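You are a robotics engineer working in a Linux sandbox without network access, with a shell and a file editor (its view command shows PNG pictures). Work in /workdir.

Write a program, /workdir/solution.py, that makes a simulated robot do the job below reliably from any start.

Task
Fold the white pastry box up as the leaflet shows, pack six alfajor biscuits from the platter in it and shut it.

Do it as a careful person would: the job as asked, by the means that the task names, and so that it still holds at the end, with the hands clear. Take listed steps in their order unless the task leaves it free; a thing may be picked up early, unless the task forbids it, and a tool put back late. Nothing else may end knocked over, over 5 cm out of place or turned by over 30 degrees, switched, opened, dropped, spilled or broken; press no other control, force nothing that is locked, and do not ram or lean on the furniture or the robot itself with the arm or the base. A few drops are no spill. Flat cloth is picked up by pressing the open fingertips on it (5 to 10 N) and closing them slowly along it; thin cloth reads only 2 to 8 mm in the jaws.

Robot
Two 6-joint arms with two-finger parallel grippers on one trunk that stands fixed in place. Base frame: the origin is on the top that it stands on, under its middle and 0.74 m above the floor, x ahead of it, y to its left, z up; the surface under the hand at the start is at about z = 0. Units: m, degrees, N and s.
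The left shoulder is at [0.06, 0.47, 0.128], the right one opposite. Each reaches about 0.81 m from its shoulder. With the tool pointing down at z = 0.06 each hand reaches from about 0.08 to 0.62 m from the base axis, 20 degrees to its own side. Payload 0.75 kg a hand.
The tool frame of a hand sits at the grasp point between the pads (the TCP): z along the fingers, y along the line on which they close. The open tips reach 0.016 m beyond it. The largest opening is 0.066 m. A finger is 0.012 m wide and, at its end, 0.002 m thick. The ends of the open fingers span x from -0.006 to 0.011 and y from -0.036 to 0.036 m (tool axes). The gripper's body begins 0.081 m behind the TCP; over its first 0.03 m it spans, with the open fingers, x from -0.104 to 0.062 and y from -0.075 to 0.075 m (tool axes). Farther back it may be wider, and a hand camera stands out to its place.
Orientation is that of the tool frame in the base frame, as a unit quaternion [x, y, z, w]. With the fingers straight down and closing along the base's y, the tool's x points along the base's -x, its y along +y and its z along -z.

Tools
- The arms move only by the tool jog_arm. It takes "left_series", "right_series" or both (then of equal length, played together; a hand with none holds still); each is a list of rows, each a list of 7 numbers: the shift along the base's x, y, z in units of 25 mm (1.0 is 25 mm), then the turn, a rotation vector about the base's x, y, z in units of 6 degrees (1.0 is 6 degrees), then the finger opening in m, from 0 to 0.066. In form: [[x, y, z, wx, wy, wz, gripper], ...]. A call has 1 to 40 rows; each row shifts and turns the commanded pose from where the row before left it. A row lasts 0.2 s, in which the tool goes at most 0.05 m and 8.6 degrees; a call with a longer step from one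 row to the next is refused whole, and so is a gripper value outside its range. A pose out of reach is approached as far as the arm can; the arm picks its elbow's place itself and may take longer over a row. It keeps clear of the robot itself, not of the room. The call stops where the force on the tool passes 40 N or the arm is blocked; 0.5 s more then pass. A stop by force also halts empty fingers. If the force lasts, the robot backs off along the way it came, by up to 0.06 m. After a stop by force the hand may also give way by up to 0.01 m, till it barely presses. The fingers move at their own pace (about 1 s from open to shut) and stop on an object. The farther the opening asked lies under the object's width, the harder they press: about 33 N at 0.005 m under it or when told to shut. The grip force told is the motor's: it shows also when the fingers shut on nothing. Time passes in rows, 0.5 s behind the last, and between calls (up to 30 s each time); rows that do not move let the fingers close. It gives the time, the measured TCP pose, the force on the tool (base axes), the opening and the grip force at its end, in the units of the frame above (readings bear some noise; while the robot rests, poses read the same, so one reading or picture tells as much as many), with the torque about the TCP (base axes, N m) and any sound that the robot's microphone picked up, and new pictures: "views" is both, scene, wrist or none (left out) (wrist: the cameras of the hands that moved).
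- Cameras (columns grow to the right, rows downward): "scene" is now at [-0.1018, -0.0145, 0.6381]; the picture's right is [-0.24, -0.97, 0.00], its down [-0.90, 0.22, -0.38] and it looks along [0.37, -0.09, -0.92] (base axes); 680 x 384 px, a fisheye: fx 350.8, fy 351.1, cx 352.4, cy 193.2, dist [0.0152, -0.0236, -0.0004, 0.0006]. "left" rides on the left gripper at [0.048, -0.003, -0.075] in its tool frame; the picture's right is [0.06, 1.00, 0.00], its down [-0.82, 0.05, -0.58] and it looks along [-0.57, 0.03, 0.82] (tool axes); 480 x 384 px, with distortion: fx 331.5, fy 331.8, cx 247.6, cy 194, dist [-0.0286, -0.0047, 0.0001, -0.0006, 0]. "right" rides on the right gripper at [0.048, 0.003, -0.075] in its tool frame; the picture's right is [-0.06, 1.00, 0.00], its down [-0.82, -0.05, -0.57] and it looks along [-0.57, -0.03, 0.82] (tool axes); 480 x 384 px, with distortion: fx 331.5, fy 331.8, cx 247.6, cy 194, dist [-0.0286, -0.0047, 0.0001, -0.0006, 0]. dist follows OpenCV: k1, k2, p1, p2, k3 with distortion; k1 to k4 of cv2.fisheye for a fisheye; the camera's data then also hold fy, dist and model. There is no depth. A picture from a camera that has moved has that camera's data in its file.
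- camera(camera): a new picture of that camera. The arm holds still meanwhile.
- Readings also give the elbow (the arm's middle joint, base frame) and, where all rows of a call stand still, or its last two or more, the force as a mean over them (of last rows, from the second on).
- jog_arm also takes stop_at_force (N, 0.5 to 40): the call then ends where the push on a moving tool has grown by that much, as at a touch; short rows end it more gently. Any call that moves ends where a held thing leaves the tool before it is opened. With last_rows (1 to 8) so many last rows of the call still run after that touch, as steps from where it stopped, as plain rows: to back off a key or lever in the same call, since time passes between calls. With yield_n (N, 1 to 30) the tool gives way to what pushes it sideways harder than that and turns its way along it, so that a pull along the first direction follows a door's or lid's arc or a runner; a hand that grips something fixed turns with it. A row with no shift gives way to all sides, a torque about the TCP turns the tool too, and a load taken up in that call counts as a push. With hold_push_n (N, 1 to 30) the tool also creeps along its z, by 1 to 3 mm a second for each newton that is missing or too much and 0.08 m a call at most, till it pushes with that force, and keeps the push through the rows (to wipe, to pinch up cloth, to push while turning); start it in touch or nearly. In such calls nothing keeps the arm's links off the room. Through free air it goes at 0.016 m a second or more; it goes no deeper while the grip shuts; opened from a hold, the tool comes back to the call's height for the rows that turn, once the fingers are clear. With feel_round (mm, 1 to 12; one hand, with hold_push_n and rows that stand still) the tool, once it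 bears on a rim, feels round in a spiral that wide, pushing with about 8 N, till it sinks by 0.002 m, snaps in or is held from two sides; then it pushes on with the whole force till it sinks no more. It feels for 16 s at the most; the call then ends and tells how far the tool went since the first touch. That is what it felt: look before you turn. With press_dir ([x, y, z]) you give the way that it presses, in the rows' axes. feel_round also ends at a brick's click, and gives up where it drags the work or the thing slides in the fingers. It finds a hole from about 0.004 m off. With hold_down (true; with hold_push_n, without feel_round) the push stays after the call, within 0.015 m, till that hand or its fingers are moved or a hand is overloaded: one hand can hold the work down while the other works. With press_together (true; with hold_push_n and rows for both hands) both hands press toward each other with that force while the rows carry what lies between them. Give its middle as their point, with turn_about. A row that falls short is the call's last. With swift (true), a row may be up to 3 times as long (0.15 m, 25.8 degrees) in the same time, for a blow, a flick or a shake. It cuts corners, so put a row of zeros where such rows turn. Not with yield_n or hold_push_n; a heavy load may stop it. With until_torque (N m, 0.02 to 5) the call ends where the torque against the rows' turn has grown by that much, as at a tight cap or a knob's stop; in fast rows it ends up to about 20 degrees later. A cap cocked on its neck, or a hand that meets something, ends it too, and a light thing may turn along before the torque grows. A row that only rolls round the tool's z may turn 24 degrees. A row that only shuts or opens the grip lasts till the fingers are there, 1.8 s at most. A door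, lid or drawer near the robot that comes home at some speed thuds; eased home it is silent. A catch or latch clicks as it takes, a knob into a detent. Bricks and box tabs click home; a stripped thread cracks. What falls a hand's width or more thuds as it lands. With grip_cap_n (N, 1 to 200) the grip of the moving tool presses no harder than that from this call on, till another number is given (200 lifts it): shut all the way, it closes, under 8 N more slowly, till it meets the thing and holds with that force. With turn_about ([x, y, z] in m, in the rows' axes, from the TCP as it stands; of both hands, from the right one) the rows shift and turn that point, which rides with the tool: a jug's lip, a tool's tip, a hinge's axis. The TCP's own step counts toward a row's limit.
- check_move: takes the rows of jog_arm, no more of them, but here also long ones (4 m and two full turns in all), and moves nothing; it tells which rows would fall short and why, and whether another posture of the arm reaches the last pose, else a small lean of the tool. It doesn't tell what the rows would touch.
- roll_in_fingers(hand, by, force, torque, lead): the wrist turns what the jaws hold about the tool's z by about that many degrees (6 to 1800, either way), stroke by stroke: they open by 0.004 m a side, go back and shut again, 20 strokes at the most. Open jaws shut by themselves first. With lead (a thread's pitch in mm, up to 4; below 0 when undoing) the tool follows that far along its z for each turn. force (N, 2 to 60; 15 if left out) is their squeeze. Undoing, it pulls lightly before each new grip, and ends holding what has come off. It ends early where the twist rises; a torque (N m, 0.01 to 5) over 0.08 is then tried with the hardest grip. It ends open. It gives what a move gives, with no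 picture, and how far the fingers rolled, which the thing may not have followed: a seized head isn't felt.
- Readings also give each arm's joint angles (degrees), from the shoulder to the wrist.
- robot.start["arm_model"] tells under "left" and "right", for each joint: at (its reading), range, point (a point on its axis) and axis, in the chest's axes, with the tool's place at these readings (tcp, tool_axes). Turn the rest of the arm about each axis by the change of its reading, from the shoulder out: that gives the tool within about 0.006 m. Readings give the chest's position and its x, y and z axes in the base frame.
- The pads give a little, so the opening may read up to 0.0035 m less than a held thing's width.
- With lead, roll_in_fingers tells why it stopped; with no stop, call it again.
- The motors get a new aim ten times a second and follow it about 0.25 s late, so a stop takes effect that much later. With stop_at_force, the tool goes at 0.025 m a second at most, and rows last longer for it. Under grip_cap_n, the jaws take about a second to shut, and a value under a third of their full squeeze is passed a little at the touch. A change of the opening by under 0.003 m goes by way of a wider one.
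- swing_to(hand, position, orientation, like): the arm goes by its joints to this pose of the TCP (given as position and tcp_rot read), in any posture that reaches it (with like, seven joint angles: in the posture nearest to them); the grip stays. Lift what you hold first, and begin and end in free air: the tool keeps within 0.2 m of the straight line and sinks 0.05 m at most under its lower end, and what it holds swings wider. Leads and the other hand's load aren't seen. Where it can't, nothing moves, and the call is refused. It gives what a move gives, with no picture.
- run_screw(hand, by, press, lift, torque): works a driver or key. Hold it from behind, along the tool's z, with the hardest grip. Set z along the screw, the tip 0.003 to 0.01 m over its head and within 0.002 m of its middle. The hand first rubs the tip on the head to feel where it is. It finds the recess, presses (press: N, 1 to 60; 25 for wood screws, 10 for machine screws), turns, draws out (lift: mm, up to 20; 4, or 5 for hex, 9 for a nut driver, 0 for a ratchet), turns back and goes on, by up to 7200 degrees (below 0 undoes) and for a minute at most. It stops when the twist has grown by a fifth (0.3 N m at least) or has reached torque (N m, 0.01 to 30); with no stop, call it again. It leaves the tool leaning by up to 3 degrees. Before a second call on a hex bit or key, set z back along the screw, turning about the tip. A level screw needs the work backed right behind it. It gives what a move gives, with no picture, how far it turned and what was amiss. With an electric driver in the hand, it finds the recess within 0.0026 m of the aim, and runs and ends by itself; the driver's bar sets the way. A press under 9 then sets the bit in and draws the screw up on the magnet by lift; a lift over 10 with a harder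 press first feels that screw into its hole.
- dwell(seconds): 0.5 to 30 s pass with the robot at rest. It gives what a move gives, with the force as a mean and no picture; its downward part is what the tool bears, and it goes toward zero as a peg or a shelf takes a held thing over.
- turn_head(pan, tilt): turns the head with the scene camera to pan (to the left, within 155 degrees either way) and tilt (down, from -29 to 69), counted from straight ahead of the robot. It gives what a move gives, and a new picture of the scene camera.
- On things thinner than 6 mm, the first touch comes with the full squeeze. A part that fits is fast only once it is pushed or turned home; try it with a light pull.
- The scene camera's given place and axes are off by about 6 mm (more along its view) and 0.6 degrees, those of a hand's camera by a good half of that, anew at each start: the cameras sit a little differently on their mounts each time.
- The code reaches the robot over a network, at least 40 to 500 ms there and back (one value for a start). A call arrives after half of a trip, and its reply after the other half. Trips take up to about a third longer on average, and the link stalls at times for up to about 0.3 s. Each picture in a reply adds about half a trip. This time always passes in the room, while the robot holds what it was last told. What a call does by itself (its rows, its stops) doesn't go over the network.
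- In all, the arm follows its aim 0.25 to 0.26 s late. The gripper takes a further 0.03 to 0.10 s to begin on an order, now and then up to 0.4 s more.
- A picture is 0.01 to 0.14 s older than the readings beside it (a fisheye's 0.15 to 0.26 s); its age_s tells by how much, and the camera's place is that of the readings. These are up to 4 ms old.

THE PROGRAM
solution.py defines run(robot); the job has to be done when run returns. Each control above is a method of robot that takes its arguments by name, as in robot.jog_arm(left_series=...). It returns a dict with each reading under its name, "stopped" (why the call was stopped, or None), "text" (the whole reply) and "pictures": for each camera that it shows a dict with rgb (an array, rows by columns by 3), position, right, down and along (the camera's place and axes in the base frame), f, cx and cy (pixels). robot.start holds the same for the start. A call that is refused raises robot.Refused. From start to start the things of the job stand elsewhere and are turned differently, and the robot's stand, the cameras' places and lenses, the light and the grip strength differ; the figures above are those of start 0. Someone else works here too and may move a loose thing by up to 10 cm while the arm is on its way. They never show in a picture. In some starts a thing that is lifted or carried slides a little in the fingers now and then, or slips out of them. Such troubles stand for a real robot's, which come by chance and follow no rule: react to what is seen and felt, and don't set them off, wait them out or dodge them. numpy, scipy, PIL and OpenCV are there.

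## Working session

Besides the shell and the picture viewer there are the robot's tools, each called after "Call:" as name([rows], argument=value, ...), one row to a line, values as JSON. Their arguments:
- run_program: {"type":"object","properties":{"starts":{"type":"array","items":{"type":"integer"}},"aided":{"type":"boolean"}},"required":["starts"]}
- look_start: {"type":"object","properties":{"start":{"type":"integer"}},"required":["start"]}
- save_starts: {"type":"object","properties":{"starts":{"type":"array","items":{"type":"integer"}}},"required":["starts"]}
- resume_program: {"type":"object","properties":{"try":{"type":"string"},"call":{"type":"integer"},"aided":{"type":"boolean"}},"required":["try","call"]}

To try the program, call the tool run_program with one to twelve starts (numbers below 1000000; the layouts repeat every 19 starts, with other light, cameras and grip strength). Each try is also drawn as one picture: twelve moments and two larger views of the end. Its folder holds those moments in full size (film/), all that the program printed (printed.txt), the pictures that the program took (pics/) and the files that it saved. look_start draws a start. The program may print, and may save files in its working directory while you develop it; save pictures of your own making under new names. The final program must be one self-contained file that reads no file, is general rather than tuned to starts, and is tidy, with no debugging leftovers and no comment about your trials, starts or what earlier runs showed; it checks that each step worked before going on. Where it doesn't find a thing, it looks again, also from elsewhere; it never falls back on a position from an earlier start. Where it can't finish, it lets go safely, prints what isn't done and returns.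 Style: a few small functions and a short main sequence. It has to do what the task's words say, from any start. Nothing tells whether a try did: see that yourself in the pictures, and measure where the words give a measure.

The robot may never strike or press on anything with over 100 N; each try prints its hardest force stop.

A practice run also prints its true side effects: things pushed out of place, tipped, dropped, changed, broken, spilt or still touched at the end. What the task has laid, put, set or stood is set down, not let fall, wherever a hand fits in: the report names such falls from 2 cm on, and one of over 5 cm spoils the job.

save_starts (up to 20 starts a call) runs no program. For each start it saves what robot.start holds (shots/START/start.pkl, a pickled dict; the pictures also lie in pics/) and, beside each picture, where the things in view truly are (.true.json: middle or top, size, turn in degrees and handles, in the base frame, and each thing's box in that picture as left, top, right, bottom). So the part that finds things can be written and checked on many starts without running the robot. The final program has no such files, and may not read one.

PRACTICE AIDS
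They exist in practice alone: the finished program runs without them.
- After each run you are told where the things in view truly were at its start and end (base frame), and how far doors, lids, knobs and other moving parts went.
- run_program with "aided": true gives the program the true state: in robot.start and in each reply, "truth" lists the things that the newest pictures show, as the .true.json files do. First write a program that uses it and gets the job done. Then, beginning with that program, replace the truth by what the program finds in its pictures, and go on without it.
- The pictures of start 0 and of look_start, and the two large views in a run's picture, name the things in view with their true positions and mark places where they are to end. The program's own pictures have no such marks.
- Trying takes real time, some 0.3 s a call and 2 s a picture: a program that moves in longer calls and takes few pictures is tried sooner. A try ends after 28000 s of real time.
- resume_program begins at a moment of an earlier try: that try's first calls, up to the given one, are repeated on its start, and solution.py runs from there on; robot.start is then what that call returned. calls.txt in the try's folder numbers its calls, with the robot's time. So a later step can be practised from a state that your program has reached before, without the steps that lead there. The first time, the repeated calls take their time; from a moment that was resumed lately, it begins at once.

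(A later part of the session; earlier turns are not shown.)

```bash
cd /workdir; cat src/b_box.py src/c_see.py
```

```text
# ---------------------------------------------------------------- the box

def both_halves(*points):
    return [(-points[0][0], points[0][1]), *points, *[(-x, y) for x, y in points[:0:-1]]]


def cut_blank():
    """Parent and outline of each panel of the flat blank (x to its right, y toward the lid), hinge first."""
    panels = {
        'floor': (None, both_halves((89, -66.5), (89, 66.8))),
        'front wall': ('floor', both_halves((90.5, -66.5), (90.5, -116.5))),
        'wall top': ('front wall', both_halves((86.4, -116.5), (86.4, -123.4))),
        'inner wall': ('wall top', both_halves((86.4, -123.4), (83.5, -169.5), (67.5, -169.5), (65.5, -172.4),
                                               (32.5, -172.4), (30.5, -169.5))),
        'back wall': ('floor', both_halves((89.3, 66.8), (89.3, 116.8))),
        'lid': ('back wall', both_halves((85.2, 116.8), (85.2, 239.3))),
        'flap': ('lid', both_halves((80.6, 239.3), (68.5, 281.3)))}
    for name, sign in (('far', -1), ('near', 1)):
        for part, parent, outline in (
                ('side', 'floor', [(89, -63.2), (89, 63.2), (139.4, 63.2), (139.4, -63.2)]),
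                ('front ear', name + ' side', [(92.4, -63.2), (137.4, -63.2), (137.4, -102), (127.3, -121.3), (92.4, -121.3)]),
                ('back ear', name + ' side', [(92.4, 63.2), (137.4, 63.2), (137.4, 102), (127.3, 122), (92.4, 122)]),
                ('wing', 'lid', [(85, 235.1), (85, 123.8), (100.9, 131.5), (114.9, 148.6), (126.7, 171.2), (126.7, 218.6)])):
            panels[f'{name} {part}'] = parent, [(sign * x, y) for x, y in outline]
    return {name: (parent, np.array(outline, float)) for name, (parent, outline) in panels.items()}


PANELS = cut_blank()
CARD = 3             # thickness
SLOT = (32, -57.3), (66, -57.3), (66, -61.7), (32, -61.7)
MAP_SCALE, MAP_MIDDLE = 2, 600


def draw_blank():
    image = np.full((2 * MAP_MIDDLE, 2 * MAP_MIDDLE), 255, np.uint8)
    for index, (_, outline) in enumerate(PANELS.values()):
        cv2.fillPoly(image, [np.round(outline * MAP_SCALE + MAP_MIDDLE).astype(np.int32)], index)
    return image


BLANK_MAP = draw_blank()


def panel_at(points):
    """Index of the panel at each point of the flat blank, 255 off the blank."""
    cells = np.clip(np.round(points[..., :2] * MAP_SCALE + MAP_MIDDLE), 0, 2 * MAP_MIDDLE - 1).astype(int)
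    return BLANK_MAP[cells[..., 1], cells[..., 0]]


def rim_points():
    """Panel index, place and outward direction of points spread along the rims of all panels."""
    rows = []
    for index, (_, outline) in enumerate(PANELS.values()):
        ends = np.roll(outline, -1, 0)
        sense = np.sign((outline[:, 0] * ends[:, 1] - outline[:, 1] * ends[:, 0]).sum())
        for a, b in zip(outline, ends):
            count, (dx, dy) = int(size(b - a) / 4.5), sense * unit(b - a)
            rows += [[index, *a + (b - a) * (i + .5) / count, 0, dy, -dx, 0] for i in range(count)]
    rows = np.array(rows)
    return rows[:, 0].astype(int), rows[:, 1:4], rows[:, 4:]


RIM_PANEL, RIM_PLACE, RIM_OUT = rim_points()
RIM_IS_CUT = panel_at(RIM_PLACE + RIM_OUT) == 255


def flat_hinge(name):
    """The middle of a panel's hinge and the way from there into the panel, on the flat blank."""
    outline = PANELS[name][1]
    middle, (dx, dy) = outline[:2].mean(0), unit(outline[1] - outline[0])
    return np.array([*middle, CARD / 2]), np.array([dy, -dx, 0]) * np.sign((outline[2] - middle) @ [dy, -dx])


HINGES = {name: flat_hinge(name) for name in PANELS}


class Box:
    """Where the box lies and how far each of its creases is folded."""

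    def __init__(self, pose):
        self.pose = np.array(pose, float)      # x, y, yaw
        self.angle = dict.fromkeys(PANELS, 0.)

    @property
    def axes(self):
        return yawed(self.pose[2])

    def at(self, *point):
        return np.array([*self.pose[:2], 0]) + self.axes @ np.hstack(point)

    def tool(self, toward, lean, closing, camera):
        """Tool axes: leaning so as to point toward a direction of the box, closing along another,
        with the hand camera looking toward a third."""
        z = unit([*toward, 0]) * sin(lean) - UP * cos(lean)
        y = unit([*closing, 0] - z * (z[:2] @ closing))
        y *= -np.sign(np.cross(y, z)[:2] @ camera)
        return self.axes @ np.column_stack([np.cross(y, z), y, z])

    def frames(self):
        """For each panel, the turn and shift that take points of the flat blank to their present place."""
        frames = {'floor': (self.axes, self.at(0, 0, 0))}
        for name, (parent, _) in list(PANELS.items())[1:]:
            (axes, shift), (middle, out) = frames[parent], HINGES[name]
            fold = turn(np.radians(self.angle[name]) * np.array([out[1], -out[0], 0]))
            frames[name] = axes @ fold, shift + axes @ (middle - fold @ middle)
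        return frames

    def hinge(self, name, along=0):
        """A point on a panel's hinge, and the outward and upward directions of the unfolded panel."""
        (axes, shift), (middle, out) = self.frames()[PANELS[name][0]], HINGES[name]
        return shift + axes @ (middle + along * abs(np.cross(out, UP))), axes @ out, axes[:, 2]

    def rims(self):
        """The rim points in the base frame, midway through the card, and each one's panel axes."""
        axes, shifts = (np.array(part)[RIM_PANEL] for part in zip(*self.frames().values()))
        return shifts + np.einsum('nij,nj->ni', axes, RIM_PLACE + CARD / 2 * UP), axes

    def first_hit(self, eye, points, skip=None):
        """How far along the line from the eye (0) to each point (1) it first meets card."""
        nearest = np.full(len(points), np.inf)
        for index, (axes, shift) in enumerate(self.frames().values()):
            start, rays = (eye - shift) @ axes, (points - eye) @ axes
            t = (CARD / 2 - start[2]) / (rays[:, 2] + 1e-9)
            hit = (t > 0) & (panel_at(start + t[:, None] * rays) == index) & (skip != index)
            nearest[hit] = np.minimum(nearest, t)[hit]
        return nearest

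    def edges(self, eye):
        """The rim points that show as an edge from the eye, a step outward from each, and their panels."""
        points, axes = self.rims()
        rays, out, face = unit(points - eye), np.einsum('nij,nj->ni', axes, RIM_OUT), axes[:, :, 2]
        points = points - CARD / 2 * face * np.sign((face * rays).sum(1))[:, None]
        across = unit(np.cross(np.cross(face, out), rays))
        across *= np.sign((across * out).sum(1))[:, None]
        against_table = np.isinf(self.first_hit(eye, points + 4 * across))
        shows_cut = RIM_IS_CUT & ((out * rays).sum(1) < -.45)
        shown = (against_table | shows_cut) & (self.first_hit(eye, points, RIM_PANEL) > .992)
        return points[shown], across[shown], RIM_PANEL[shown]


# ---------------------------------------------------------------- seeing

POLE = [[-.16 * z, 0, z, 46 if z == 0 else 30] for z in range(0, 500, 25)]
HAND_CAMERA, HAND_CAMERA_AXIS = np.array([48, 0, -75.]), np.array([-.574, 0, .818])     # in the tool frame
FINGER_AREAS = [[(0, 145), (152, 96), (178, 160), (95, 384), (0, 384)],
                [(480, 150), (370, 96), (338, 160), (430, 384), (480, 384)]]


class View:
    """A picture with its camera. The correction (shift and turn) is shared by all pictures of a camera."""

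    def __init__(self, picture, mirror, correction, arms, carrier=None):
        self.lens, self.correction, self.carrier = picture, correction, carrier
        self.eye = mirror @ picture['position'] * 1000
        self.axes = mirror @ np.column_stack([picture['right'], picture['down'], picture['along']])
        self.rgb = cv2.GaussianBlur(picture['rgb'].astype(np.float32), (0, 0), .6) + 4
        self.pale = self.rgb[..., 2] / self.rgb[..., 0]**(0 if carrier else .5)     # card stands out from wood
        self.open = np.ones(self.pale.shape, np.float32)
        self.screens = np.array(POLE + [ball for arm in arms if arm is not carrier for ball in arm.bulk()])
        if carrier:
            self.reading = carrier.reading
            tcp, axes = chain(carrier.side, self.reading)[:2]
            self.eye, self.axes = (self.eye - tcp) @ axes, axes.T @ self.axes
            cv2.fillPoly(self.open, np.int32(FINGER_AREAS), 0)

    def on_mount(self):
        return self.eye + self.correction[:3], turn(self.correction[3:]) @ self.axes

    def camera(self):
        """Place and axes of the camera in the base frame."""
        eye, axes = self.on_mount()
        if not self.carrier:
            return eye, axes
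        tcp, tool = chain(self.carrier.side, self.reading + self.carrier.zero)[:2]
        return tcp + tool @ eye, tool @ axes

    def pixels(self, points, camera=None):
        eye, axes = camera or self.camera()
        x, y, z = np.moveaxis((points - eye) @ axes, -1, 0)
        lens, k = self.lens, self.lens['dist']
        radius = np.hypot(x, y) + 1e-9
        if lens['model'] == 'fisheye':
            angle = np.arctan2(radius, z)
            scale = angle * np.polyval([*k[3::-1], 1], angle**2) / radius
            x, y = x * scale, y * scale
        else:
            z = np.maximum(z, radius / 2)
            x, y, square = x / z, y / z, (radius / z)**2
            scale = np.polyval([k[4], k[1], k[0], 1], square) + 2 * (k[2] * y + k[3] * x)
            x, y = x * scale + k[3] * square, y * scale + k[2] * square
        return np.stack([lens['f'] * x + lens['cx'], lens['fy'] * y + lens['cy']], -1)

    def shows(self, points):
        """Which points are in the picture and not behind the robot."""
        eye = self.camera()[0]
        rays, shown = unit(points - eye), sample(self.open, self.pixels(points), 'constant') > .99
        for *centre, radius in self.screens:
            along = rays @ (centre - eye)
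            shown &= (along < 0) | (size(centre - eye)**2 - along**2 > radius**2)
        return shown

    def contrast(self, points, across, camera=None):
        """How much brighter it is one step before the points than one step beyond them, all told."""
        inner, outer = (sample(self.pale, self.pixels(points + s * across, camera)) for s in (-1, 1))
        return np.clip(np.log(inner / outer), -.5, .5).sum(-1)

    def drops(self, points, across, reach, camera=None):
        """The fall in brightness across the edge at each point, in steps from -reach to reach pixels."""
        pixels = self.pixels(points, camera)
        normals = unit(self.pixels(points + .2 * across, camera) - pixels)
        steps = np.arange(-reach - .75, reach + .76, .25)
        profile = sample(self.pale, pixels[:, None] + steps[:, None] * normals[:, None])
        inner, outer = profile[:, :-6], profile[:, 6:]
        level = cv2.blur(profile, (17, 1))[:, 3:-3]
        return (inner - outer) / np.maximum(level, .3 * np.median(profile)), steps[3:-3], pixels, normals

    def match(self, points, across, reach, camera=None):
        """Which points have an edge within reach, where in the picture, and its normal."""
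        drops, steps, pixels, normals = self.drops(points, across, reach, camera)
        best = (drops * (1 - .4 * (steps / reach)**2)).argmax(1)
        rows = np.arange(len(points))
        for _ in range(3):
            near = np.clip(best[:, None] + [-1, 0, 1], 0, len(steps) - 1)
            best = near[rows, drops[rows[:, None], near].argmax(1)]
        found = (drops[rows, best] > .1) & (abs(steps[best]) < reach)
        return found, (pixels + steps[best, None] * normals)[found], normals[found]

    def from_above(self, middle, half, cell):
        """A level square of points around the middle, the picture laid on them, and which are in sight."""
        steps = np.arange(-half, half + cell, cell)
        points = np.stack(np.meshgrid(steps, steps, 0, indexing='ij'), -1)[:, :, 0] + middle
        pixels = self.pixels(points).astype(np.float32)
        top = cv2.remap(self.rgb, pixels, None, cv2.INTER_LINEAR, borderMode=cv2.BORDER_REPLICATE)
        return points, top, self.shows(points)


def sample(image, pixels, mode='nearest'):
    return map_coordinates(image, [pixels[..., 1], pixels[..., 0]], order=1, mode=mode)


def visible_edges(box, view):
    points, across, panels = box.edges(view.camera()[0])
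    shown = view.shows(points) & view.shows(points + 6 * across)
    return points[shown], across[shown], panels[shown]


def edge_misses(box, view, reach):
    """Pairs the box's rims with edges in the picture; gives a function for their distances in pixels."""
    points, across, _ = visible_edges(box, view)
    if not len(points):
        return lambda: np.zeros(0)
    found, pixels, normals = view.match(points, across, reach)
    local = (points[found] - box.at(0, 0, 0)) @ box.axes
    return lambda: ((view.pixels(local @ box.axes.T + box.at(0, 0, 0)) - pixels) * normals).sum(1)


def finger_rims():
    """Points on the outlines of the open fingers in the tool frame, and the way from each into the finger."""
    rows = []
    for s in (-1, 1):
        for start, way, out, steps in (((6.9, 33 * s, 17), (-1, 0, 0), (0, -s, 1), (2, 3.4, 4.8, 6.2, 7.6)),
                                       ((6.9, 35.5 * s, 17), (.235, .306 * s, -1), (1, 0, 1), (2, 4, 6, 9, 12, 15)),
                                       ((-2.7, 33 * s, 17), (-.337, .087 * s, -1), (0, -s, 0), (2, 5, 8, 12, 16, 20))):
            normal = unit(np.cross(way, start - HAND_CAMERA))
            rows += [[*start + t * np.array(way), *-normal * np.sign(normal @ out)] for t in steps]
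    return np.hsplit(np.array(rows), 2)


FINGER_RIMS, INTO_FINGERS = finger_rims()


def finger_misses(view, reach, weight=1):
    """As edge_misses, for the fingers in a hand camera's picture."""
    found, pixels, normals = view.match(FINGER_RIMS, INTO_FINGERS, reach, view.on_mount())
    return lambda: np.tile(((view.pixels(FINGER_RIMS[found], view.on_mount()) - pixels) * normals).sum(1), weight)


def seek(array, spread, score):
    """Adjusts an array in place by a narrowing random search for the best score(width of the search)."""
    random = np.random.default_rng(0)
    for width in (1.3, .7, .4, .2, .1):
        trials, scores = [array.copy(), *random.normal(array, spread * width, (300, len(array)))], []
        for array[:] in trials:
            scores.append(score(width))
        array[:] = trials[np.argmax(scores)]


def solve(unknowns, misses, scale):
    """Adjusts arrays in place so that the misses vanish; unknowns lists (array, expected value, its spread)."""
    def residuals():
        return np.concatenate([miss() for miss in misses])
    cells = [(array, i) for array, _, _ in unknowns for i in range(len(array))]
    spread = np.concatenate([spread for _, _, spread in unknowns])
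    start, columns = residuals(), []
    for (array, i), nudge in zip(cells, spread * 1e-4):
        array[i] += nudge
        columns.append((residuals() - start) * 1e4)
        array[i] -= nudge
    slope, step = np.array(columns).T, np.zeros(len(cells))
    off = np.concatenate([array - expected for array, expected, _ in unknowns]) / spread
    for _ in range(4):
        weights = .4 / scale / (1 + ((start + slope @ step) / scale)**2)
        step = -np.linalg.solve(slope.T * weights @ slope + np.eye(len(cells)), slope.T * weights @ start + off)
    for (array, i), change in zip(cells, step * spread):
        array[i] += change


def edge_share(box, view, reach=2):
    """The share of the box's edges that the picture shows where they should be."""
    return (abs(edge_misses(box, view, reach)()) < reach / 2).sum() / max(40, len(visible_edges(box, view)[0]))


def track(box, view, reaches=(6, 4, 3, 2, 2)):
    """Fits the box's pose to the picture. Gives the share of its edges that then agree."""
    for reach in reaches:
        solve([(box.pose, box.pose.copy(), [10, 10, 4])], [edge_misses(box, view, reach)], reach / 3)
    return edge_share(box, view)


def silhouette(box, eye, corner, cell, count):
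    """Where on a level grid the eye sees the box's lit faces, its shaded faces and its raised edges."""
    def cells(points):
        rays = points - eye
        return np.int32(8 / cell * ((eye - rays * eye[2] / rays[:, 2:])[:, :2] - corner[:2])[:, ::-1])
    image = np.zeros((count, count, 3), np.uint8)
    faces = [(False, 0, 0, np.array([box.at(sign * x, y, 2) for x, y in SLOT])) for sign in (-1, 1)]
    for (axes, shift), (_, outline) in zip(box.frames().values(), PANELS.values()):
        points = shift + outline @ axes[:, :2].T + CARD / 2 * axes[:, 2]
        lit = (points[0] - eye) @ axes[:, 2] < 0 or axes[2, 2] < -.3
        order = 2 * points[:, 2].mean() - size(points.mean(0) - eye)
        faces.append((axes[2, 2] < .95, order, (255, 0) if lit else (0, 255), points))
    for raised, _, colour, points in sorted(faces, key=lambda face: face[:2]):
        cv2.fillPoly(image, [cells(points)], colour, cv2.LINE_AA, 3)
        if raised:
            cv2.polylines(image, [cells(np.roll(points, -1, 0))], False, (0, 0, 255), 1, cv2.LINE_AA, 3)
    return np.float32(image) / 255


def gauge(box, view, choices):
    """From each list of ways that the box may be folded, takes the one that best explains the picture's tint.
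    Gives how much of it the box then explains."""
    def detail(image):
        return (image - cv2.blur(image, (11, 11))).reshape(shown.size, -1) * shown.reshape(-1, 1)

    def score(angles):
        box.angle.update(angles)
        faces = detail(cv2.blur(silhouette(box, view.camera()[0], grid[0, 0], cell, len(grid)), (3, 3)))
        fit = faces.T @ evidence
        return np.vdot(fit, np.linalg.solve(faces.T @ faces + np.eye(3), fit))
    cell = 1.3
    grid, top, shown = view.from_above(box.at(0, 50, 0), 260, cell)
    evidence = np.tanh(detail(np.log(top[..., 2] / top[..., 0])) / .1)
    for ways in choices:
        box.angle.update(max(ways, key=score))
    return score({})


def search(box, view):
    """Puts the box where its silhouette best covers pale card and leaves wood around it."""
    cell, margin, best = 4, 85, (-np.inf, None)
    grid, top, shown = view.from_above([220, 0, 0], 560, cell)
    tint = np.log(top[..., 0] / top[..., 2])
    table = shown & (abs(grid[..., 0] - 170) < 190) & (abs(grid[..., 1]) < 380)
    wood = np.percentile(tint[table], 75)
    bright = np.clip(top[..., 2] / np.median(top[table & (abs(tint - wood) < .1), 2]), 0, 1)
    pale = np.clip((wood - .24 - tint) / .12, -1, 1)
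    evidence = np.float32(np.where(pale > 0, pale * (2 * bright - 1), pale) * shown)
    evidence = cv2.copyMakeBorder(evidence, *[margin] * 4, cv2.BORDER_CONSTANT)
    for box.pose[2] in range(0, 360, 3):
        mask = np.float32(silhouette(box, view.camera()[0], box.pose[:2] - cell * margin, cell, 2 * margin + 1)[..., 0] > .6)
        border = cv2.dilate(mask, np.ones((9, 9))) - mask
        scores = cv2.matchTemplate(evidence, mask / mask.sum() - border / border.sum(), cv2.TM_CCORR)
        if scores.max() > best[0]:
            best = scores.max(), [*grid.reshape(-1, 3)[scores.argmax(), :2], box.pose[2]]
    box.pose[:] = best[1]


def find_biscuits(view, middle=(220, 0, 26), half=400, cell=1.5):
    """Biscuit tops at the middle's height: rows of x, y, z and how clear a circle each is, the clearest first."""
    grid, top, shown = view.from_above(middle, half, cell)
    along_x, along_y = np.gradient(cv2.GaussianBlur(np.log(top) @ [-3, 0, 4], (0, 0), 1 / cell), cell)
    slope = along_x + 1j * along_y
    field = slope**2 / (abs(slope)**2 + .035**2) * shown
    steps = np.arange(-int(26 / cell), int(26 / cell) + 1) * cell
    offsets = steps[:, None] + 1j * steps
    ring, plain = np.exp(-(abs(offsets) - 18.6)**2 / 3), abs(offsets) < 14
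    ring = ring / ring.sum() * np.exp(2j * np.angle(offsets))
    score = (cv2.filter2D(field.real, -1, ring.real) + cv2.filter2D(field.imag, -1, ring.imag)
             - cv2.filter2D(abs(field), -1, plain / plain.sum()))
    peaks = (score == cv2.dilate(score, np.ones(ring.shape))) & (score > .2)
    weight = np.maximum(score, 0)**6
    centres = cv2.blur(grid * weight[..., None], (3, 3))[peaks] / cv2.blur(weight, (3, 3))[peaks, None]
    return np.column_stack([centres, score[peaks]])[np.argsort(-score[peaks])]
```

```bash
cd /workdir; cat src/a_arm.py src/h_pack.py; cat dev/wrap.py; cat dev/act.sh dev/lg.sh
```

```text
"""Fold the pastry box, pack six alfajores in it and shut it.

Lengths are in mm and card angles in degrees. The work is planned in a frame with the platter on the
robot's left; with the platter on the right, all readings and commands are mirrored.
"""
from collections import namedtuple
from copy import copy, deepcopy
from itertools import permutations

import cv2
import numpy as np
from scipy.ndimage import map_coordinates
from scipy.spatial.transform import Rotation

UP = np.array([0, 0, 1.])


class Trouble(Exception):
    """A step did not go as planned."""


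# ---------------------------------------------------------------- geometry

def sin(degrees):
    return np.sin(np.radians(degrees))


def cos(degrees):
    return np.cos(np.radians(degrees))


def heading(degrees):
    return np.array([cos(degrees), sin(degrees)])


def wrap(degrees):
    return (degrees + 180) % 360 - 180


def size(v):
    return np.linalg.norm(v, axis=-1)


def unit(v):
    return np.asarray(v) / size(v)[..., None]


def turn(vector):
    return cv2.Rodrigues(np.array(vector, float))[0]


def rotvec(matrix):
    return Rotation.from_matrix(matrix).as_rotvec()


def yawed(degrees):
    return turn(np.radians(degrees) * UP)


# ---------------------------------------------------------------- arms

JOINT_AXES = np.eye(3)[[2, 1, 1, 0, 1, 0]]
LINKS = np.array([[0, 0, 0], [59.55, 0, 300], [300, 0, 0], [0, 0, 0], [0, 0, 0], [200, 0, 0]])
TOOL_AXES = np.array([[0, 0, 1.], [0, 1, 0], [-1, 0, 0]])
FINGERTIP = np.array([4, 0, 16.])                    # between the ends of the fingers, in the tool frame
GIVE = np.radians([.32, .21, .15, .42, .45, .8])     # of each joint under 1 N m

# Fingertip place, tool axes, opening, force to exert, and the least number of rows to get there.
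Aim = namedtuple('Aim', 'place axes opening force rows', defaults=(None, None, None, (0, 0, 0), 1))


def chain(side, joints):
    """The TCP, the tool axes, and a point on and the direction of each joint axis."""
    place, axes, points, directions = np.array([60, 470. * side, 128]), np.eye(3), [], []
    for angle, axis, link in zip(joints, JOINT_AXES, LINKS):
        points.append(place)
        directions.append(axes @ axis)
        axes = axes @ turn(angle * axis)
        place = place + axes @ link
    return place, axes @ TOOL_AXES, np.array(points), np.array(directions)


def joints_for(side, tcp, axes):
    """The joint angles, elbow up, for a pose of the TCP."""
    x, y, z = tcp - 200 * axes[:, 2] - [60, 470 * side, 128]
    upper, bend, span = size(LINKS[1]), np.arctan2(59.55, 300), size([x, y, z])
    if span > upper + 304:
        raise Trouble('the place is out of reach')
    span = min(span, upper + 299.9)
    waist = np.arctan2(y, x)
    shoulder = np.arctan2(np.hypot(x, y), z) - np.arccos((upper**2 + span**2 - 300**2) / (2 * upper * span)) - bend
    elbow = np.pi / 2 - np.arccos((upper**2 + 300**2 - span**2) / (600 * upper)) + bend
    w = turn([0, -shoulder - elbow, 0]) @ turn(-waist * UP) @ axes @ TOOL_AXES.T
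    return np.array([waist, shoulder, elbow, np.arctan2(w[1, 0], -w[2, 0]),
                     np.arccos(np.clip(w[0, 0], -1, 1)), np.arctan2(w[0, 1], w[0, 2])])


def sag_and_friction(tcp, axes, points, directions):
    """How far each joint sags under the arm's weight, and how far it trails by friction."""
    torque = np.zeros(6)
    for centre, mass, joints in ((.35 * points[1] + .65 * points[2], .8, 2),
                                 (.47 * points[2] + .53 * points[3], .65, 3),
                                 (tcp + axes @ [-12, 0, -125], .9, 6)):
        torque[:joints] += (directions * np.cross(centre - points, -9.81e-3 * mass * UP)).sum(1)[:joints]
    return (np.radians(torque * [0, .148, .1, 0, 0, 0]),
            np.radians([.15, .544, .327, .124, .207, .11] + abs(torque) * [0, .076, .022, 0, 0, 0]))


class Arm:
    """Turns aims for the fingertips into rows that allow for sag, friction and the joints' zero errors."""

    def __init__(self, side, mirror, reply):
        self.side, self.mirror = side, mirror
        self.name = 'left' if side * mirror[1, 1] > 0 else 'right'
        self.zero = np.zeros(6)      # error of each joint reading
        self.mount = np.zeros(6)     # shift and turn of the hand camera
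        self.table = 1.5             # height at which the fingertips last met the table
        self.read(reply)
        self.opening = min(66., max(0., self.width))
        self.anchor()

    def read(self, reply):
        axes = self.mirror @ Rotation.from_quat(reply[self.name + '_tcp_rot']).as_matrix() @ self.mirror
        self.reading = joints_for(self.side, self.mirror @ reply[self.name + '_position'] * 1000, axes)
        self.width = reply[self.name + '_grip_width'] * 1000
        self.felt = self.mirror @ reply[self.name + '_wrist_force']      # joint friction included

    def anchor(self):
        """Plan on from where the arm is, as the robot does after a stop."""
        self.joints, self.sent = self.reading + self.zero, chain(self.side, self.reading)[:2]
        self.trail, self.load, self.bias = np.zeros((3, 6))
        self.force, self.brace = np.zeros((2, 3))      # the brace adds to a force without overcoming friction

    def rezero(self):
        """Plan on from where the arm is, after its zero errors have been estimated anew."""
        self.joints = self.reading + self.zero

    def planned(self):
        tcp, axes = chain(self.side, self.joints)[:2]
        return tcp + axes @ FINGERTIP, axes

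    def measured(self):
        tcp, axes = chain(self.side, self.reading + self.zero)[:2]
        return tcp + axes @ FINGERTIP, axes

    def learn(self):
        """After a move through free air, take what it missed by into account for the next ones."""
        (aim, aim_axes), (place, axes) = self.planned(), self.measured()
        if size(place - aim) < 9:
            tcp, _, points, directions = chain(self.side, self.joints)
            miss = self.reading + self.zero - self.joints
            self.bias += .7 * miss @ np.hstack([np.cross(directions, tcp - points), directions])
        else:
            self.sent = (self.sent[0] + place - aim - (axes - aim_axes) @ FINGERTIP, axes @ aim_axes.T @ self.sent[1])

    def path(self, *aims, step=25, swing=5.5):
        """Straight lines through the aims, in steps of at most so many mm and degrees."""
        last, path = Aim(*self.planned(), self.opening, self.force), []
        for aim in aims:
            aim = Aim(*[np.asarray(old if new is None else new, float) for old, new in zip(last, aim)])
            rotation = rotvec(aim.axes @ last.axes.T)
            rows = np.ceil(max(aim.rows, size(aim.place - last.place) / step, np.degrees(size(rotation)) / swing,
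                               size(aim.force - last.force) / 8))
            for t in np.arange(1, rows + 1) / rows:
                path.append(Aim(last.place + t * (aim.place - last.place), turn(t * rotation) @ last.axes,
                                last.opening + t * (aim.opening - last.opening),
                                last.force + t * (aim.force - last.force)))
            last = aim
        return path

    def row(self, aim):
        """The row of jog_arm that leads to the next point of a path."""
        joints = joints_for(self.side, aim.place - aim.axes @ FINGERTIP, aim.axes)
        links = chain(self.side, joints)
        sag, friction = sag_and_friction(*links)
        self.brace *= aim.force.any()
        load, brace = GIVE * ([aim.force, self.brace] @ np.cross(links[3], aim.place - links[2]).T) / 1000
        self.trail = np.clip(self.trail - 8 * (joints + load - self.joints - self.load), -friction, friction)
        self.joints, self.load, self.opening, self.force = joints, load, aim.opening, aim.force
        tcp, axes = chain(self.side, joints - self.zero - self.trail - sag + load + brace)[:2]
        tcp, axes = tcp - self.bias[:3], turn(-self.bias[3:]) @ axes
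        shift, rotation = tcp - self.sent[0], np.degrees(rotvec(axes @ self.sent[1].T))
        self.sent = tcp, axes
        return np.r_[self.mirror @ shift / 25, self.mirror[1, 1] * self.mirror @ rotation / 6,
                     np.clip(aim.opening / 1000, 0, .066)]

    def bulk(self):
        """Spheres (x, y, z, radius) that cover the arm, for telling what it hides."""
        tcp, axes, points, _ = chain(self.side, self.reading + self.zero)
        links = [[*a + t * (b - a), 50] for a, b in zip(points[1:3], points[2:4]) for t in np.linspace(0, 1, 7)]
        gap = self.width / 2
        hand = [(0, 0, -200, 50), (0, 0, -150, 50), (-70, 0, -108, 48), (35, 0, -90, 38), (0, 55, -96, 42),
                (0, -55, -96, 42)] + [(5, s * (gap + r / 2), z, r) for s in (-1, 1)
                                      for z, r in ((10, 12), (-8, 16), (-30, 22), (-60, 30))]
        return links + [[*tcp + axes @ ball[:3], ball[3]] for ball in hand] + [[*points[0, :2], 10, 105]]


# ---------------------------------------------------------------- packing

# Where each biscuit goes in the box (x, y), the way the fingers close there, and the hand's tilt off the walls.
BEDS = np.array([(-54, 27, 0, 0, 10), (54, 27, 0, 0, -10), (-54, -23, 0, 0, 10), (54, -23, 0, 0, -10),
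                 (0, 27, 30, 0, 0), (0, -22, 25, -10, 0)])
BISCUIT = 18         # height
PLATTER = 8          # height of its bottom
# Corners of the fingers round a biscuit, at their tips and level with the box's rim.
FINGER_CORNERS = np.array([[(a * x, b * y, z) for a in (-1, 1) for b in (-1, 1)] for x, y, z in ((6, 29, 0), (15, 42, -45))])


def packed(rig):
    """The places (x, y) in the box of the biscuits that the front hand's camera sees in it."""
    box = rig.box
    view = rig.look_at(rig.front, box.at(0, 0, 20), 220, box.tool((1, .6), 30, (0, 1), (-1, 0)))
    seen = find_biscuits(view, box.at(0, 0, CARD + BISCUIT), half=115, cell=1)
    places = ((seen[:, :3] - box.at(0, 0, 0)) @ box.axes)[:, :2]
    return places[(abs(places) < [74, 55]).all(1) & (seen[:, 3] > .45)]


def loose_biscuits(rig):
    """The tops of the biscuits outside the box, the nearest first."""
    seen = find_biscuits(rig.scene)
    seen = seen[np.isinf(rig.box.first_hit(rig.scene.camera()[0], seen[:, :3])) & (seen[:, 3] > .5), :3]
    return seen[np.argsort(size(seen - rig.box.at(0, 0, 0)))]


def free_beds(inside):
    return [bed for bed in BEDS if (size(inside - bed[:2]) > 40).all()]


def carrying(box, yaw=0, about_x=0, about_y=0):
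    """The axes of the tool that holds a biscuit, turned and tilted by so many degrees."""
    return turn(box.axes @ np.radians([about_x, about_y, 0])) @ yawed(yaw) @ box.tool((0, 1), 12, (1, 0), (0, 1))


def locate(rig, top, axes):
    """Looks closely at a biscuit on the platter or on the table. Gives the place for the fingertips."""
    rig.over(rig.front, np.array([*top[:2], 46]), axes, 66, height=66)
    view = rig.view(rig.front)
    seen = np.vstack([find_biscuits(view, [*top[:2], base + BISCUIT], half=45, cell=.75) + [0, 0, 0, base / 150]
                      for base in (PLATTER, 0)])
    seen = seen[(size(seen[:, :2] - top[:2]) < 25) & (seen[:, 3] > .4)]
    if not len(seen):
        raise Trouble('the biscuit is no longer where it was')
    return seen[seen[:, 3].argmax(), :3] - 12 * UP


def pick(rig, place, opening):
    """Closes the fingers gently on the biscuit below them."""
    arm = rig.front
    rig.go(arm, Aim(place + 22 * UP, opening=opening, rows=2), Aim(place, rows=3), free=True)
    for _ in range(3):
        if arm.width > 42:
            rig.go(arm, Aim(opening=0), Aim(rows=4), grip_cap_n=3.5)


def check_held(arm):
    if not 35 < arm.width < 46:
        raise Trouble('the biscuit is not in the fingers')


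def set_down(rig, place, axes):
    """Carries the held biscuit to where the fingertips are at this place and lets go of it."""
    arm = rig.front
    check_held(arm)
    rig.over(arm, place + 22 * UP, axes, 0, height=66)
    check_held(arm)
    rig.go(arm, Aim(place, rows=4), free=True)
    rig.go(arm, Aim(opening=46), Aim(), Aim(place - 22 * axes[:, 2], rows=2), Aim(place - 56 * axes[:, 2]))


def lay_in(rig, bed):
    set_down(rig, rig.box.at(*bed[:2], 9.5 + .3 * size(bed[3:])), carrying(rig.box, *bed[2:]))


def fill_beds(rig, inside):
    """Moves loose biscuits to the beds that are free; one that can't be laid there goes back."""
    axes = carrying(Box(FIRST_PLACE))
    for top, bed in zip(loose_biscuits(rig), free_beds(inside)):
        place = locate(rig, top, axes)
        pick(rig, place, 58)
        try:
            lay_in(rig, bed)
        except Trouble:
            set_down(rig, place, axes)
            raise


def move_stray(rig, stray, others):
    """Moves a biscuit that lies astray in the box to the nearest free bed."""
    def room(axes):
        tips, shanks = (FINGER_CORNERS @ axes.T @ box.axes)[..., :2] + stray
        return min(([87, 58] - abs(shanks)).min(), size(tips[:, None] - others).min(initial=99) - 20)
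    box, place = rig.box, rig.box.at(*stray, CARD + 6)
    axes = max((carrying(box, yaw, tilt) for yaw in range(-90, 91, 15) for tilt in (0, -12)), key=room)
    rig.over(rig.front, place - 60 * axes[:, 2], axes, 52)
    pick(rig, place, 52)
    lay_in(rig, min(free_beds(others) or BEDS, key=lambda bed: size(stray - bed[:2])))


def pack(rig):
    inside = np.zeros((0, 2))
    for round_ in range(9):
        astray = size(inside[:, None] - BEDS[:, :2]).min(1)
        if (astray > 9).any() and round_ < 6:
            rig.attempt(move_stray, inside[astray.argmax()], np.delete(inside, astray.argmax(), 0))
        elif len(inside) < 6 or len(loose_biscuits(rig)):
            rig.attempt(fill_beds, inside)
        else:
            return rig.go(rig.front, Aim(), grip_cap_n=200)
        inside = packed(rig)
    raise Trouble(f'{len(inside)} biscuits are in the box')

# ======== development harness ========
import os, sys, pickle, traceback
from scipy.spatial import cKDTree
np.set_printoptions(suppress=True,linewidth=250,precision=1)
FAKE='FAKE' in os.environ; _TXT=[]; _BIS=[]; _NOTES=[]
def say(*a): _TXT.append(' '.join(str(x) for x in a))
_v=lambda v,d=0:'('+' '.join(f'{x:.{d}f}' for x in v).replace('-0 ','0 ')+')'
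def note(*a): _NOTES.append((len(_W.log)-1,*a))
def _bx(x,y,z,st=12):
    g=[np.linspace(a,b,max(2,int(abs(b-a)/st)+2)) for a,b in (x,y,z)]; P=np.stack(np.meshgrid(*g,indexing='ij'),-1).reshape(-1,3)
    return P[(np.isin(P[:,0],x))|(np.isin(P[:,1],y))|(np.isin(P[:,2],z))]
_BODY=np.vstack([_bx((-28,35),(-75,75),(-81,-111)),_bx((-30,30),(-36,36),(-111,-225)),_bx((-104,-28),(-22,22),(-81,-135)),_bx((38,62),(-10,10),(-66,-88))])
def _fing(g):
    o=[]
    for z in np.linspace(16,-80,25):
        f=lambda *v:np.interp(-z,[-16,40,80],v)
        o+=[(x,s*(g/2+y),z) for s in(-1,1) for x in (f(-1.5,-12,-23),f(10,21,33)) for y in (f(0,4.5,9),f(2,18,30))]
    return np.array(o)
def _cloud(a,q,g):
    p,R,P,A=chain(a.side,q); t=np.linspace(0,1,16)[:,None]; d=unit(P[3]-P[2]); u=unit(np.cross(d,[0,0,1])); v=np.cross(d,u)
    arm=np.vstack([P[2]+(P[3]-P[2])*t+30*w for w in (u,-u,v,-v)])
    return np.vstack([_BODY@R.T+p,arm]),_fing(g)@R.T+p
_LIM=np.radians([[-175,175],[-104,70],[-88,88],[-175,175],[-105,126],[-175,175]])
def _check(G,paths,free):
    n=max(map(len,paths.values())); worst={}; fr=G.box.frames()
    def mark(k,v,lim,i):
        if v<lim and v<worst.get(k,(1e9,))[0]: worst[k]=(v,i)
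    last={a:a.joints for a in G.arms}
    for i in range(n):
        C=[]
        for a in G.arms:
            if a in paths: p,R,g=paths[a][min(i,len(paths[a])-1)][:3]; q=joints_for(a.side,p-R@FINGERTIP,R)
            else: q,g=a.joints,a.opening
            b,f=_cloud(a,q,g); C.append(np.vstack([b,f])); k='F' if a.side>0 else 'K'
            if a not in paths: continue
            mark(k+' jump',-np.degrees(abs(q-last[a]).max()),-20,i); last[a]=q
            mark(k+' reach',606-size(chain(a.side,q)[2][3]-[60,470*a.side,128]),20,i); mark(k+' q5',np.degrees(q[4]),15,i)
            m=np.degrees(np.minimum(q-_LIM[:,0],_LIM[:,1]-q)); mark(k+f' lim{m.argmin()+1}',m.min(),4,i)
            mark(k+' table',b[:,2].min(),20,i)
            mark(k+' pole',(np.hypot(b[:,0]+.16*b[:,2],b[:,1])-28-12*(b[:,2]<110)).min(),35,i)
            mark(k+' base',np.hypot(b[:len(_BODY),0]-60,b[:len(_BODY),1]-470*a.side).min()-92,30,i)
            if G.mirror[1,1]<0: c=C[-1]; mark(k+' leaflet',.8*(397+.29*(235+c[:,1])+.71*c[:,2]-c[:,0]+(c[:,1]<-290)*999).min(),12,i)
            for nm,(R,t) in fr.items():
                o=PANELS[nm][1]; lo,hi=[*o.min(0),0],[*o.max(0),3]
                l=(b-t)@R; mark(f'{k} {nm}',size(l-np.clip(l,lo,hi)).min(),10,i)
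                if free and i>2 and R[2,2]<.99: l=(f-t)@R; mark(f'{k} finger {nm}',size(l-np.clip(l,lo,hi)).min(),4,i)
        mark('hands',cKDTree(C[0]).query(C[1])[0].min(),20,i)
    G.worst=worst
    if worst: say('   !!',', '.join(f'{k} {v:.0f}@{i}/{n}' for k,(v,i) in worst.items()))
_ab=lambda n:{'far wing':'FWg','near wing':'NWg'}.get(n) or ''.join(w[0] for w in n.split()).upper()
def _truth(G,r,state={}):
    "true box pose and angles in the planning frame"
    T={x['name'][17:]:x for x in r.get('truth',[]) if x['name'].startswith('white pastry box')}; f=G.mirror[1,1]; old=dict(state)
    for n,x in T.items():
        n=n.replace('lid ','').replace('left','far' if f>0 else 'near').replace('right','near' if f>0 else 'far')
        if 'now' in x: state[n]=x['now']
    A=[];B=[]
    if '' in T: A.append(0); B.append(complex(*T['']['centre'][:2])); state['tilt']=T['']['tilt']
    for n,h in (('front wall',-66.5j),('back wall',66.8j),('left side',-89),('right side',89),('lid',116.8j),('lid flap',239.3j),('wall top',-116.5j)):
        if n in T and T[n]['pivot'][2]<.003: A.append(h); B.append(complex(*T[n]['pivot'][:2]))
    if len(A)>1:
        A=np.array(A); B=np.array(B)*1000; a=np.angle(((B-B.mean())*(A-A.mean()).conj()).sum()); c=B.mean()-A.mean()*np.exp(1j*a)
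        state['pose']=np.array([c.real,c.imag*f,(np.degrees(a) if f>0 else 180-np.degrees(a))%360])
    bis=[f"b{_v(np.array(x['centre'])*[1000,1000*f,1000])}" for x in r.get('truth',[]) if x['name'].startswith('alfajor') and min([size(np.array(x['centre'])-c) for c in _BIS]+[1])>.003 and not _BIS.append(np.array(x['centre']))]
    news=' '.join(f'{_ab(n)}={v:.0f}' for n,v in state.items() if n!='pose' and round(v)!=round(old.get(n,0)))
    if 'pose' in state and abs(state['pose']-old.get('pose',0)).max()>1.2: news+=f" B{_v(state['pose'])}"
    elif 'pose' in old: state['pose']=old['pose'] if len(A)<2 else state['pose']
    return state,news+' '+' '.join(bis) if bis else news
def _caller():
    return '>'.join(f.name for f in traceback.extract_stack()[:-2] if f.name not in('run','go','together','main','attempt','step','work','fold_tray','fold_lid','get_ready') and f.name[0] not in '<_')[-24:]
_play0=Rig.play
def _play(G,paths,free=False,**k):
    if FAKE: _check(G,paths,free)
    bad=''
    try: _play0(G,paths,free,**k)
    except Trouble as e: bad=str(e); raise
    finally:
        r=G.reply; s=f"{len(_W.log)-1} t{r['time']:.0f} {_caller()}"
        for a in paths:
            p=a.planned()[0]; s+=f" {'F' if a.side>0 else 'K'}{_v(p)} e{_v(a.measured()[0]-p,1)} f{_v(G.mirror@r[a.name+'_wrist_force'])} g{a.width:.0f}"
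        say(s,bad,r.get('heard',''),'|',_truth(G,r)[1])
Rig.play=_play
_view0=Rig.view
def _view(G,arm=None):
    v=_view0(G,arm); st,news=_truth(G,_W.log[-1][2])
    note('view',arm.side if arm else 0,dict(flip=G.mirror[1,1],pose=G.box.pose.copy(),angle=dict(G.box.angle),head=G.head.copy(),zero=[a.zero.copy() for a in G.arms],mount=[a.mount.copy() for a in G.arms],truth=dict(st)))
    if news: say('   seen |',news)
    return v
Rig.view=_view
_find0=Rig.find_box
def _find(G,*a,**k):
    old=G.box.pose.copy(); v=_find0(G,*a,**k); st=_truth(G,_W.log[-1][2])[0]; d=G.box.pose-st.get('pose',G.box.pose); d[2]=wrap(d[2])
    say(f'{len(_W.log)-1}    box',_v(G.box.pose),'moved',_v(G.box.pose-old,1),'err',_v(d,1),'share %.2f'%edge_share(G.box,G.scene),*[f'{_ab(n)} {G.box.angle[n]:.0f}/{st.get(n,0):.0f}' for w in a for n in w[0]]); return v
_att0=Rig.attempt
def _att(G,action,*a,**k):
    say('##',action.__name__,*[x for x in a if isinstance(x,str)],G.effort); return _att0(G,action,*a,**k)
Rig.attempt=_att
_packed0=packed
def packed(G):
    v=_packed0(G); say('   packed',*[_v(p) for p in v]); return v
Rig.find_box=_find
class _Log:
    def __init__(s,robot):
        s._r=robot; s.start=robot.start; s.Refused=robot.Refused; s.log=[('start',{},robot.start)]
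    def __getattr__(s,name):
        f=getattr(s._r,name)
        def g(**k):
            r=f(**k); s.log.append((name,k,r)); return r
        return g
def print(*a): say('PRINT',*a)
_run=run
def run(robot):
    w=globals()['_W']=_Log(robot)
    try: _run(w)
    except Exception: say(traceback.format_exc()[-400:])
    finally:
        def slim(r):
            r=dict(r); r.pop('text',None)
            if 'pictures' in r: r['pictures']={c:{**p,'rgb':cv2.imencode('.png',np.ascontiguousarray(p['rgb']))[1]} for c,p in r['pictures'].items()}
            return r
        if not FAKE: pickle.dump([(n,k,slim(r)) for n,k,r in w.log],open('log.pkl','wb')); pickle.dump(_NOTES,open('notes.pkl','wb'))
        open('log.txt','w').write('\n'.join(_TXT)+'\n')
# bash dev/act.sh RUN START PATTERN [Nth] [width]: log of the Nth action matching the pattern
awk -v pat="## $3" -v n=${4:-1} '/^## /{p=0; if(index($0,pat)==1 && ++c==n) p=1} p{print}' runs/$1_start$2/log.txt | grep -v "park\|>lift\| lift " | sed -E "s/^([0-9]+) t[0-9]+ [^ ]*/\1/; s/  */ /g; s/\(the readings.*one\)*//; s/ b\([^)]*\)//g; s/the force on the tool passed its limit/FORCE/; ${NOE:+s/ e\([^)]*\)//g}" | cut -c1-${5:-140}
# bash dev/lg.sh RUN START FROM TO : log lines with call numbers in a range
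awk -v a=$3 -v b=$4 '{ if ($1 ~ /^[0-9]+$/) n=$1; if (n>=a && n<=b) print }' runs/$1_start$2/log.txt | sed 's/fold_//g; s/ t[0-9]* / /; s/  */ /g; s/(the readings.*one)*//; s/the force on the tool passed its limit/FORCE/; s/, approached as far as the arm can//' | cut -c1-${5:-170}
```

```bash
cd /workdir; for s in 9 5; do echo "== $s"; NOE=1 bash dev/act.sh 056 $s shut_lid 1 170; done; echo "== 5 second"; NOE=1 bash dev/act.sh 056 5 shut_lid 2 190;  echo "== 6"; NOE=1 bash dev/act.sh 056 6 shut_lid 1 190
```

```text
== 9
## shut_lid 0
374 F(222 39 65) f(1 -1 3) g44 | 
375 F(222 39 57) f(2 -2 21) g44 | 
376 K(256 -274 110) f(2 -1 4) g66 | 
377 K(247 -188 46) f(-4 -4 -2) g66 | BW=37 L=13
378 K(244 -158 71) f(0 -1 -8) g66 | BW=53 L=14
379 K(240 -129 82) f(0 -3 -6) g66 | BW=68 L=18
380 K(238 -103 86) f(-3 -8 2) g66 | NBE=89 T=1 BW=82 FBE=89 L=20
381 K(236 -86 83) f(-5 -8 2) g66 | NBE=90 T=0 BW=90 FBE=90 L=24
382 K(235 -75 78) f(-4 -9 2) g66 | L=38
383 K(234 -68 71) f(-4 -9 2) g66 | L=49
384 K(233 -64 64) f(-2 -14 8) g66 | L=56
385 F(221 47 129) f(-2 8 0) g44 | NBE=92 BW=91 FBE=92 B(231 -19 187)
386 F(221 45 119) f(2 0 4) g44 K(233 -64 64) f(-1 -5 4) g66 | F=47
387 F(222 40 107) f(1 0 5) g44 K(233 -64 64) f(0 -4 3) g66 | NBE=91 BW=90 FBE=91 L=57 F=67
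388 F(223 34 101) f(-3 9 3) g44 K(233 -64 64) f(-1 -5 3) g66 | NBE=90 FBE=90 F=84
389 F(223 31 92) f(-4 11 0) g44 K(233 -63 63) f(-3 -11 2) g66 | NBE=89 BW=86 FBE=89 L=64 F=92
390 F(223 33 80) f(-1 2 4) g43 K(233 -61 60) f(-3 -12 3) g66 | L=70 F=97
391 F(222 35 68) f(0 2 4) g44 K(233 -60 58) f(-2 -11 3) g66 | L=76 F=95
392 F(222 37 61) f(0 0 4) g44 K(233 -59 56) f(-4 -13 3) g66 | BW=87 L=79 F=94
393 F(220 62 73) f(4 -7 -5) g44 |
394 K(233 -58 53) f(-2 -10 2) g66 | L=88 F=91
395 K(233 -57 50) f(-3 -10 3) g66 | NBE=90 BW=88 FBE=90 L=92 F=88
396 K(232 -56 47) f(-3 -11 6) g66 | NBE=92 BW=90 FBE=92 L=94 F=86
397 K(232 -56 47) f(1 1 -4) g66 | NBE=90 BW=88 FBE=90 L=95 F=84
400 box (228 -17 187) moved (-0.5 3.7 0.5) err (-1.8 0.2 -0.2) share 0.60 BW 86/88 L 93/95
== 5
## shut_lid 0
343 F(215 17 65) f(2 0 3) g44 | 
344 F(215 17 57) f(3 -4 20) g44 | 
345 K(257 -295 110) f(2 -1 5) g66 | 
346 K(253 -262 78) f(-1 2 -6) g66 stopped in row 8 (right hand): FORCE at 44 N  | NFE=91 L=1 B(222 -39 189)
PRINT shut lid: stopped in row 8 (right hand): FORCE at 44 N 
347 F(211 57 96) f(3 -8 -3) g44 K(258 -305 113) f(1 1 -7) g66 | NFE=90 L=0
350 box (224 -41 189) moved (1.1 1.3 1.1) err (3.1 -1.1 -0.3) share 0.64 BW 38/39 L 3/0
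== 5 second
## shut_lid 0
351 F(215 18 65) f(1 -1 3) g44 | 
352 F(215 18 57) f(2 -2 21) g44 | 
353 K(263 -293 110) f(0 0 4) g66 | 
354 K(251 -212 42) f(-2 -2 -4) g66 | T=1 BW=44 L=1
355 K(245 -178 71) f(-1 -1 -8) g66 | BW=61
356 K(241 -149 82) f(1 -3 -6) g66 | FBE=88 BW=76 L=3
357 K(237 -123 86) f(-3 -5 -2) g66 | FBE=90 NBE=90 BW=90 L=5
358 K(234 -106 83) f(-5 -9 2) g66 | L=23
359 K(233 -95 78) f(-5 -8 2) g66 | L=37
360 K(232 -88 71) f(-5 -7 3) g66 | L=49
361 K(231 -85 64) f(0 -6 8) g66 | FW=89 T=0 L=55
362 F(214 26 125) f(-3 8 2) g44 | L=56 B(222 -38 189)
363 F(215 23 116) f(1 1 3) g44 K(231 -85 64) f(0 -4 4) g66 | F=52
364 F(215 20 107) f(-3 8 2) g44 K(231 -85 64) f(0 -3 4) g66 | FW=90 L=57 F=68
365 F(216 14 101) f(-2 10 3) g44 K(231 -85 64) f(1 -4 4) g66 | F=81
366 F(217 10 92) f(-4 10 4) g44 K(231 -84 63) f(-6 -12 2) g66 | BW=88 L=62 F=89
367 F(216 12 80) f(-1 1 5) g44 K(231 -82 60) f(-5 -11 1) g66 | FBE=89 NBE=89 L=69 F=91
368 F(216 15 68) f(-4 8 10) g44 K(230 -80 58) f(-6 -18 6) g65 | BW=87 L=73 F=90
369 F(216 16 61) f(-5 11 15) g44 K(230 -79 56) f(-6 -22 11) g65 | FBE=90 WT=87 IW=92 NFE=91 BW=90 L=70 F=95
370 F(212 41 73) f(4 -6 -5) g44 | FW=89 WT=88 IW=91 NBE=90 F=94 B(223 -37 189)
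371 K(230 -78 53) f(-3 -8 1) g66 | L=82 F=51
372 K(230 -77 50) f(-4 -11 6) g66 | L=85 F=37
373 K(230 -76 47) f(-5 -12 11) g65 | L=86 F=24 B(223 -34 189)
374 K(230 -76 47) f(1 -1 -0) g66 | F=31
377 box (226 -35 189) moved (1.6 5.7 0.7) err (2.7 -2.3 0.4) share 0.50 BW 54/51 L 45/49
== 6
## shut_lid 0
371 F(223 42 65) f(2 -1 3) g44 | 
372 F(223 42 57) f(2 -1 19) g44 | 
373 K(260 -271 110) f(2 0 5) g66 | 
374 K(260 -241 78) f(1 -2 -4) g66 stopped in row 7 (right hand): FORCE at 71 N  | WT=82 IW=97 L=-1 B(233 -13 188)
PRINT shut lid: stopped in row 7 (right hand): FORCE at 71 N 
375 F(219 85 97) f(3 -7 -3) g44 K(264 -284 113) f(0 1 -6) g66 | 
378 box (233 -13 187) moved (2.5 4.9 0.7) err (-0.4 1.3 -1.2) share 0.70 BW 34/37 L 3/-1
```

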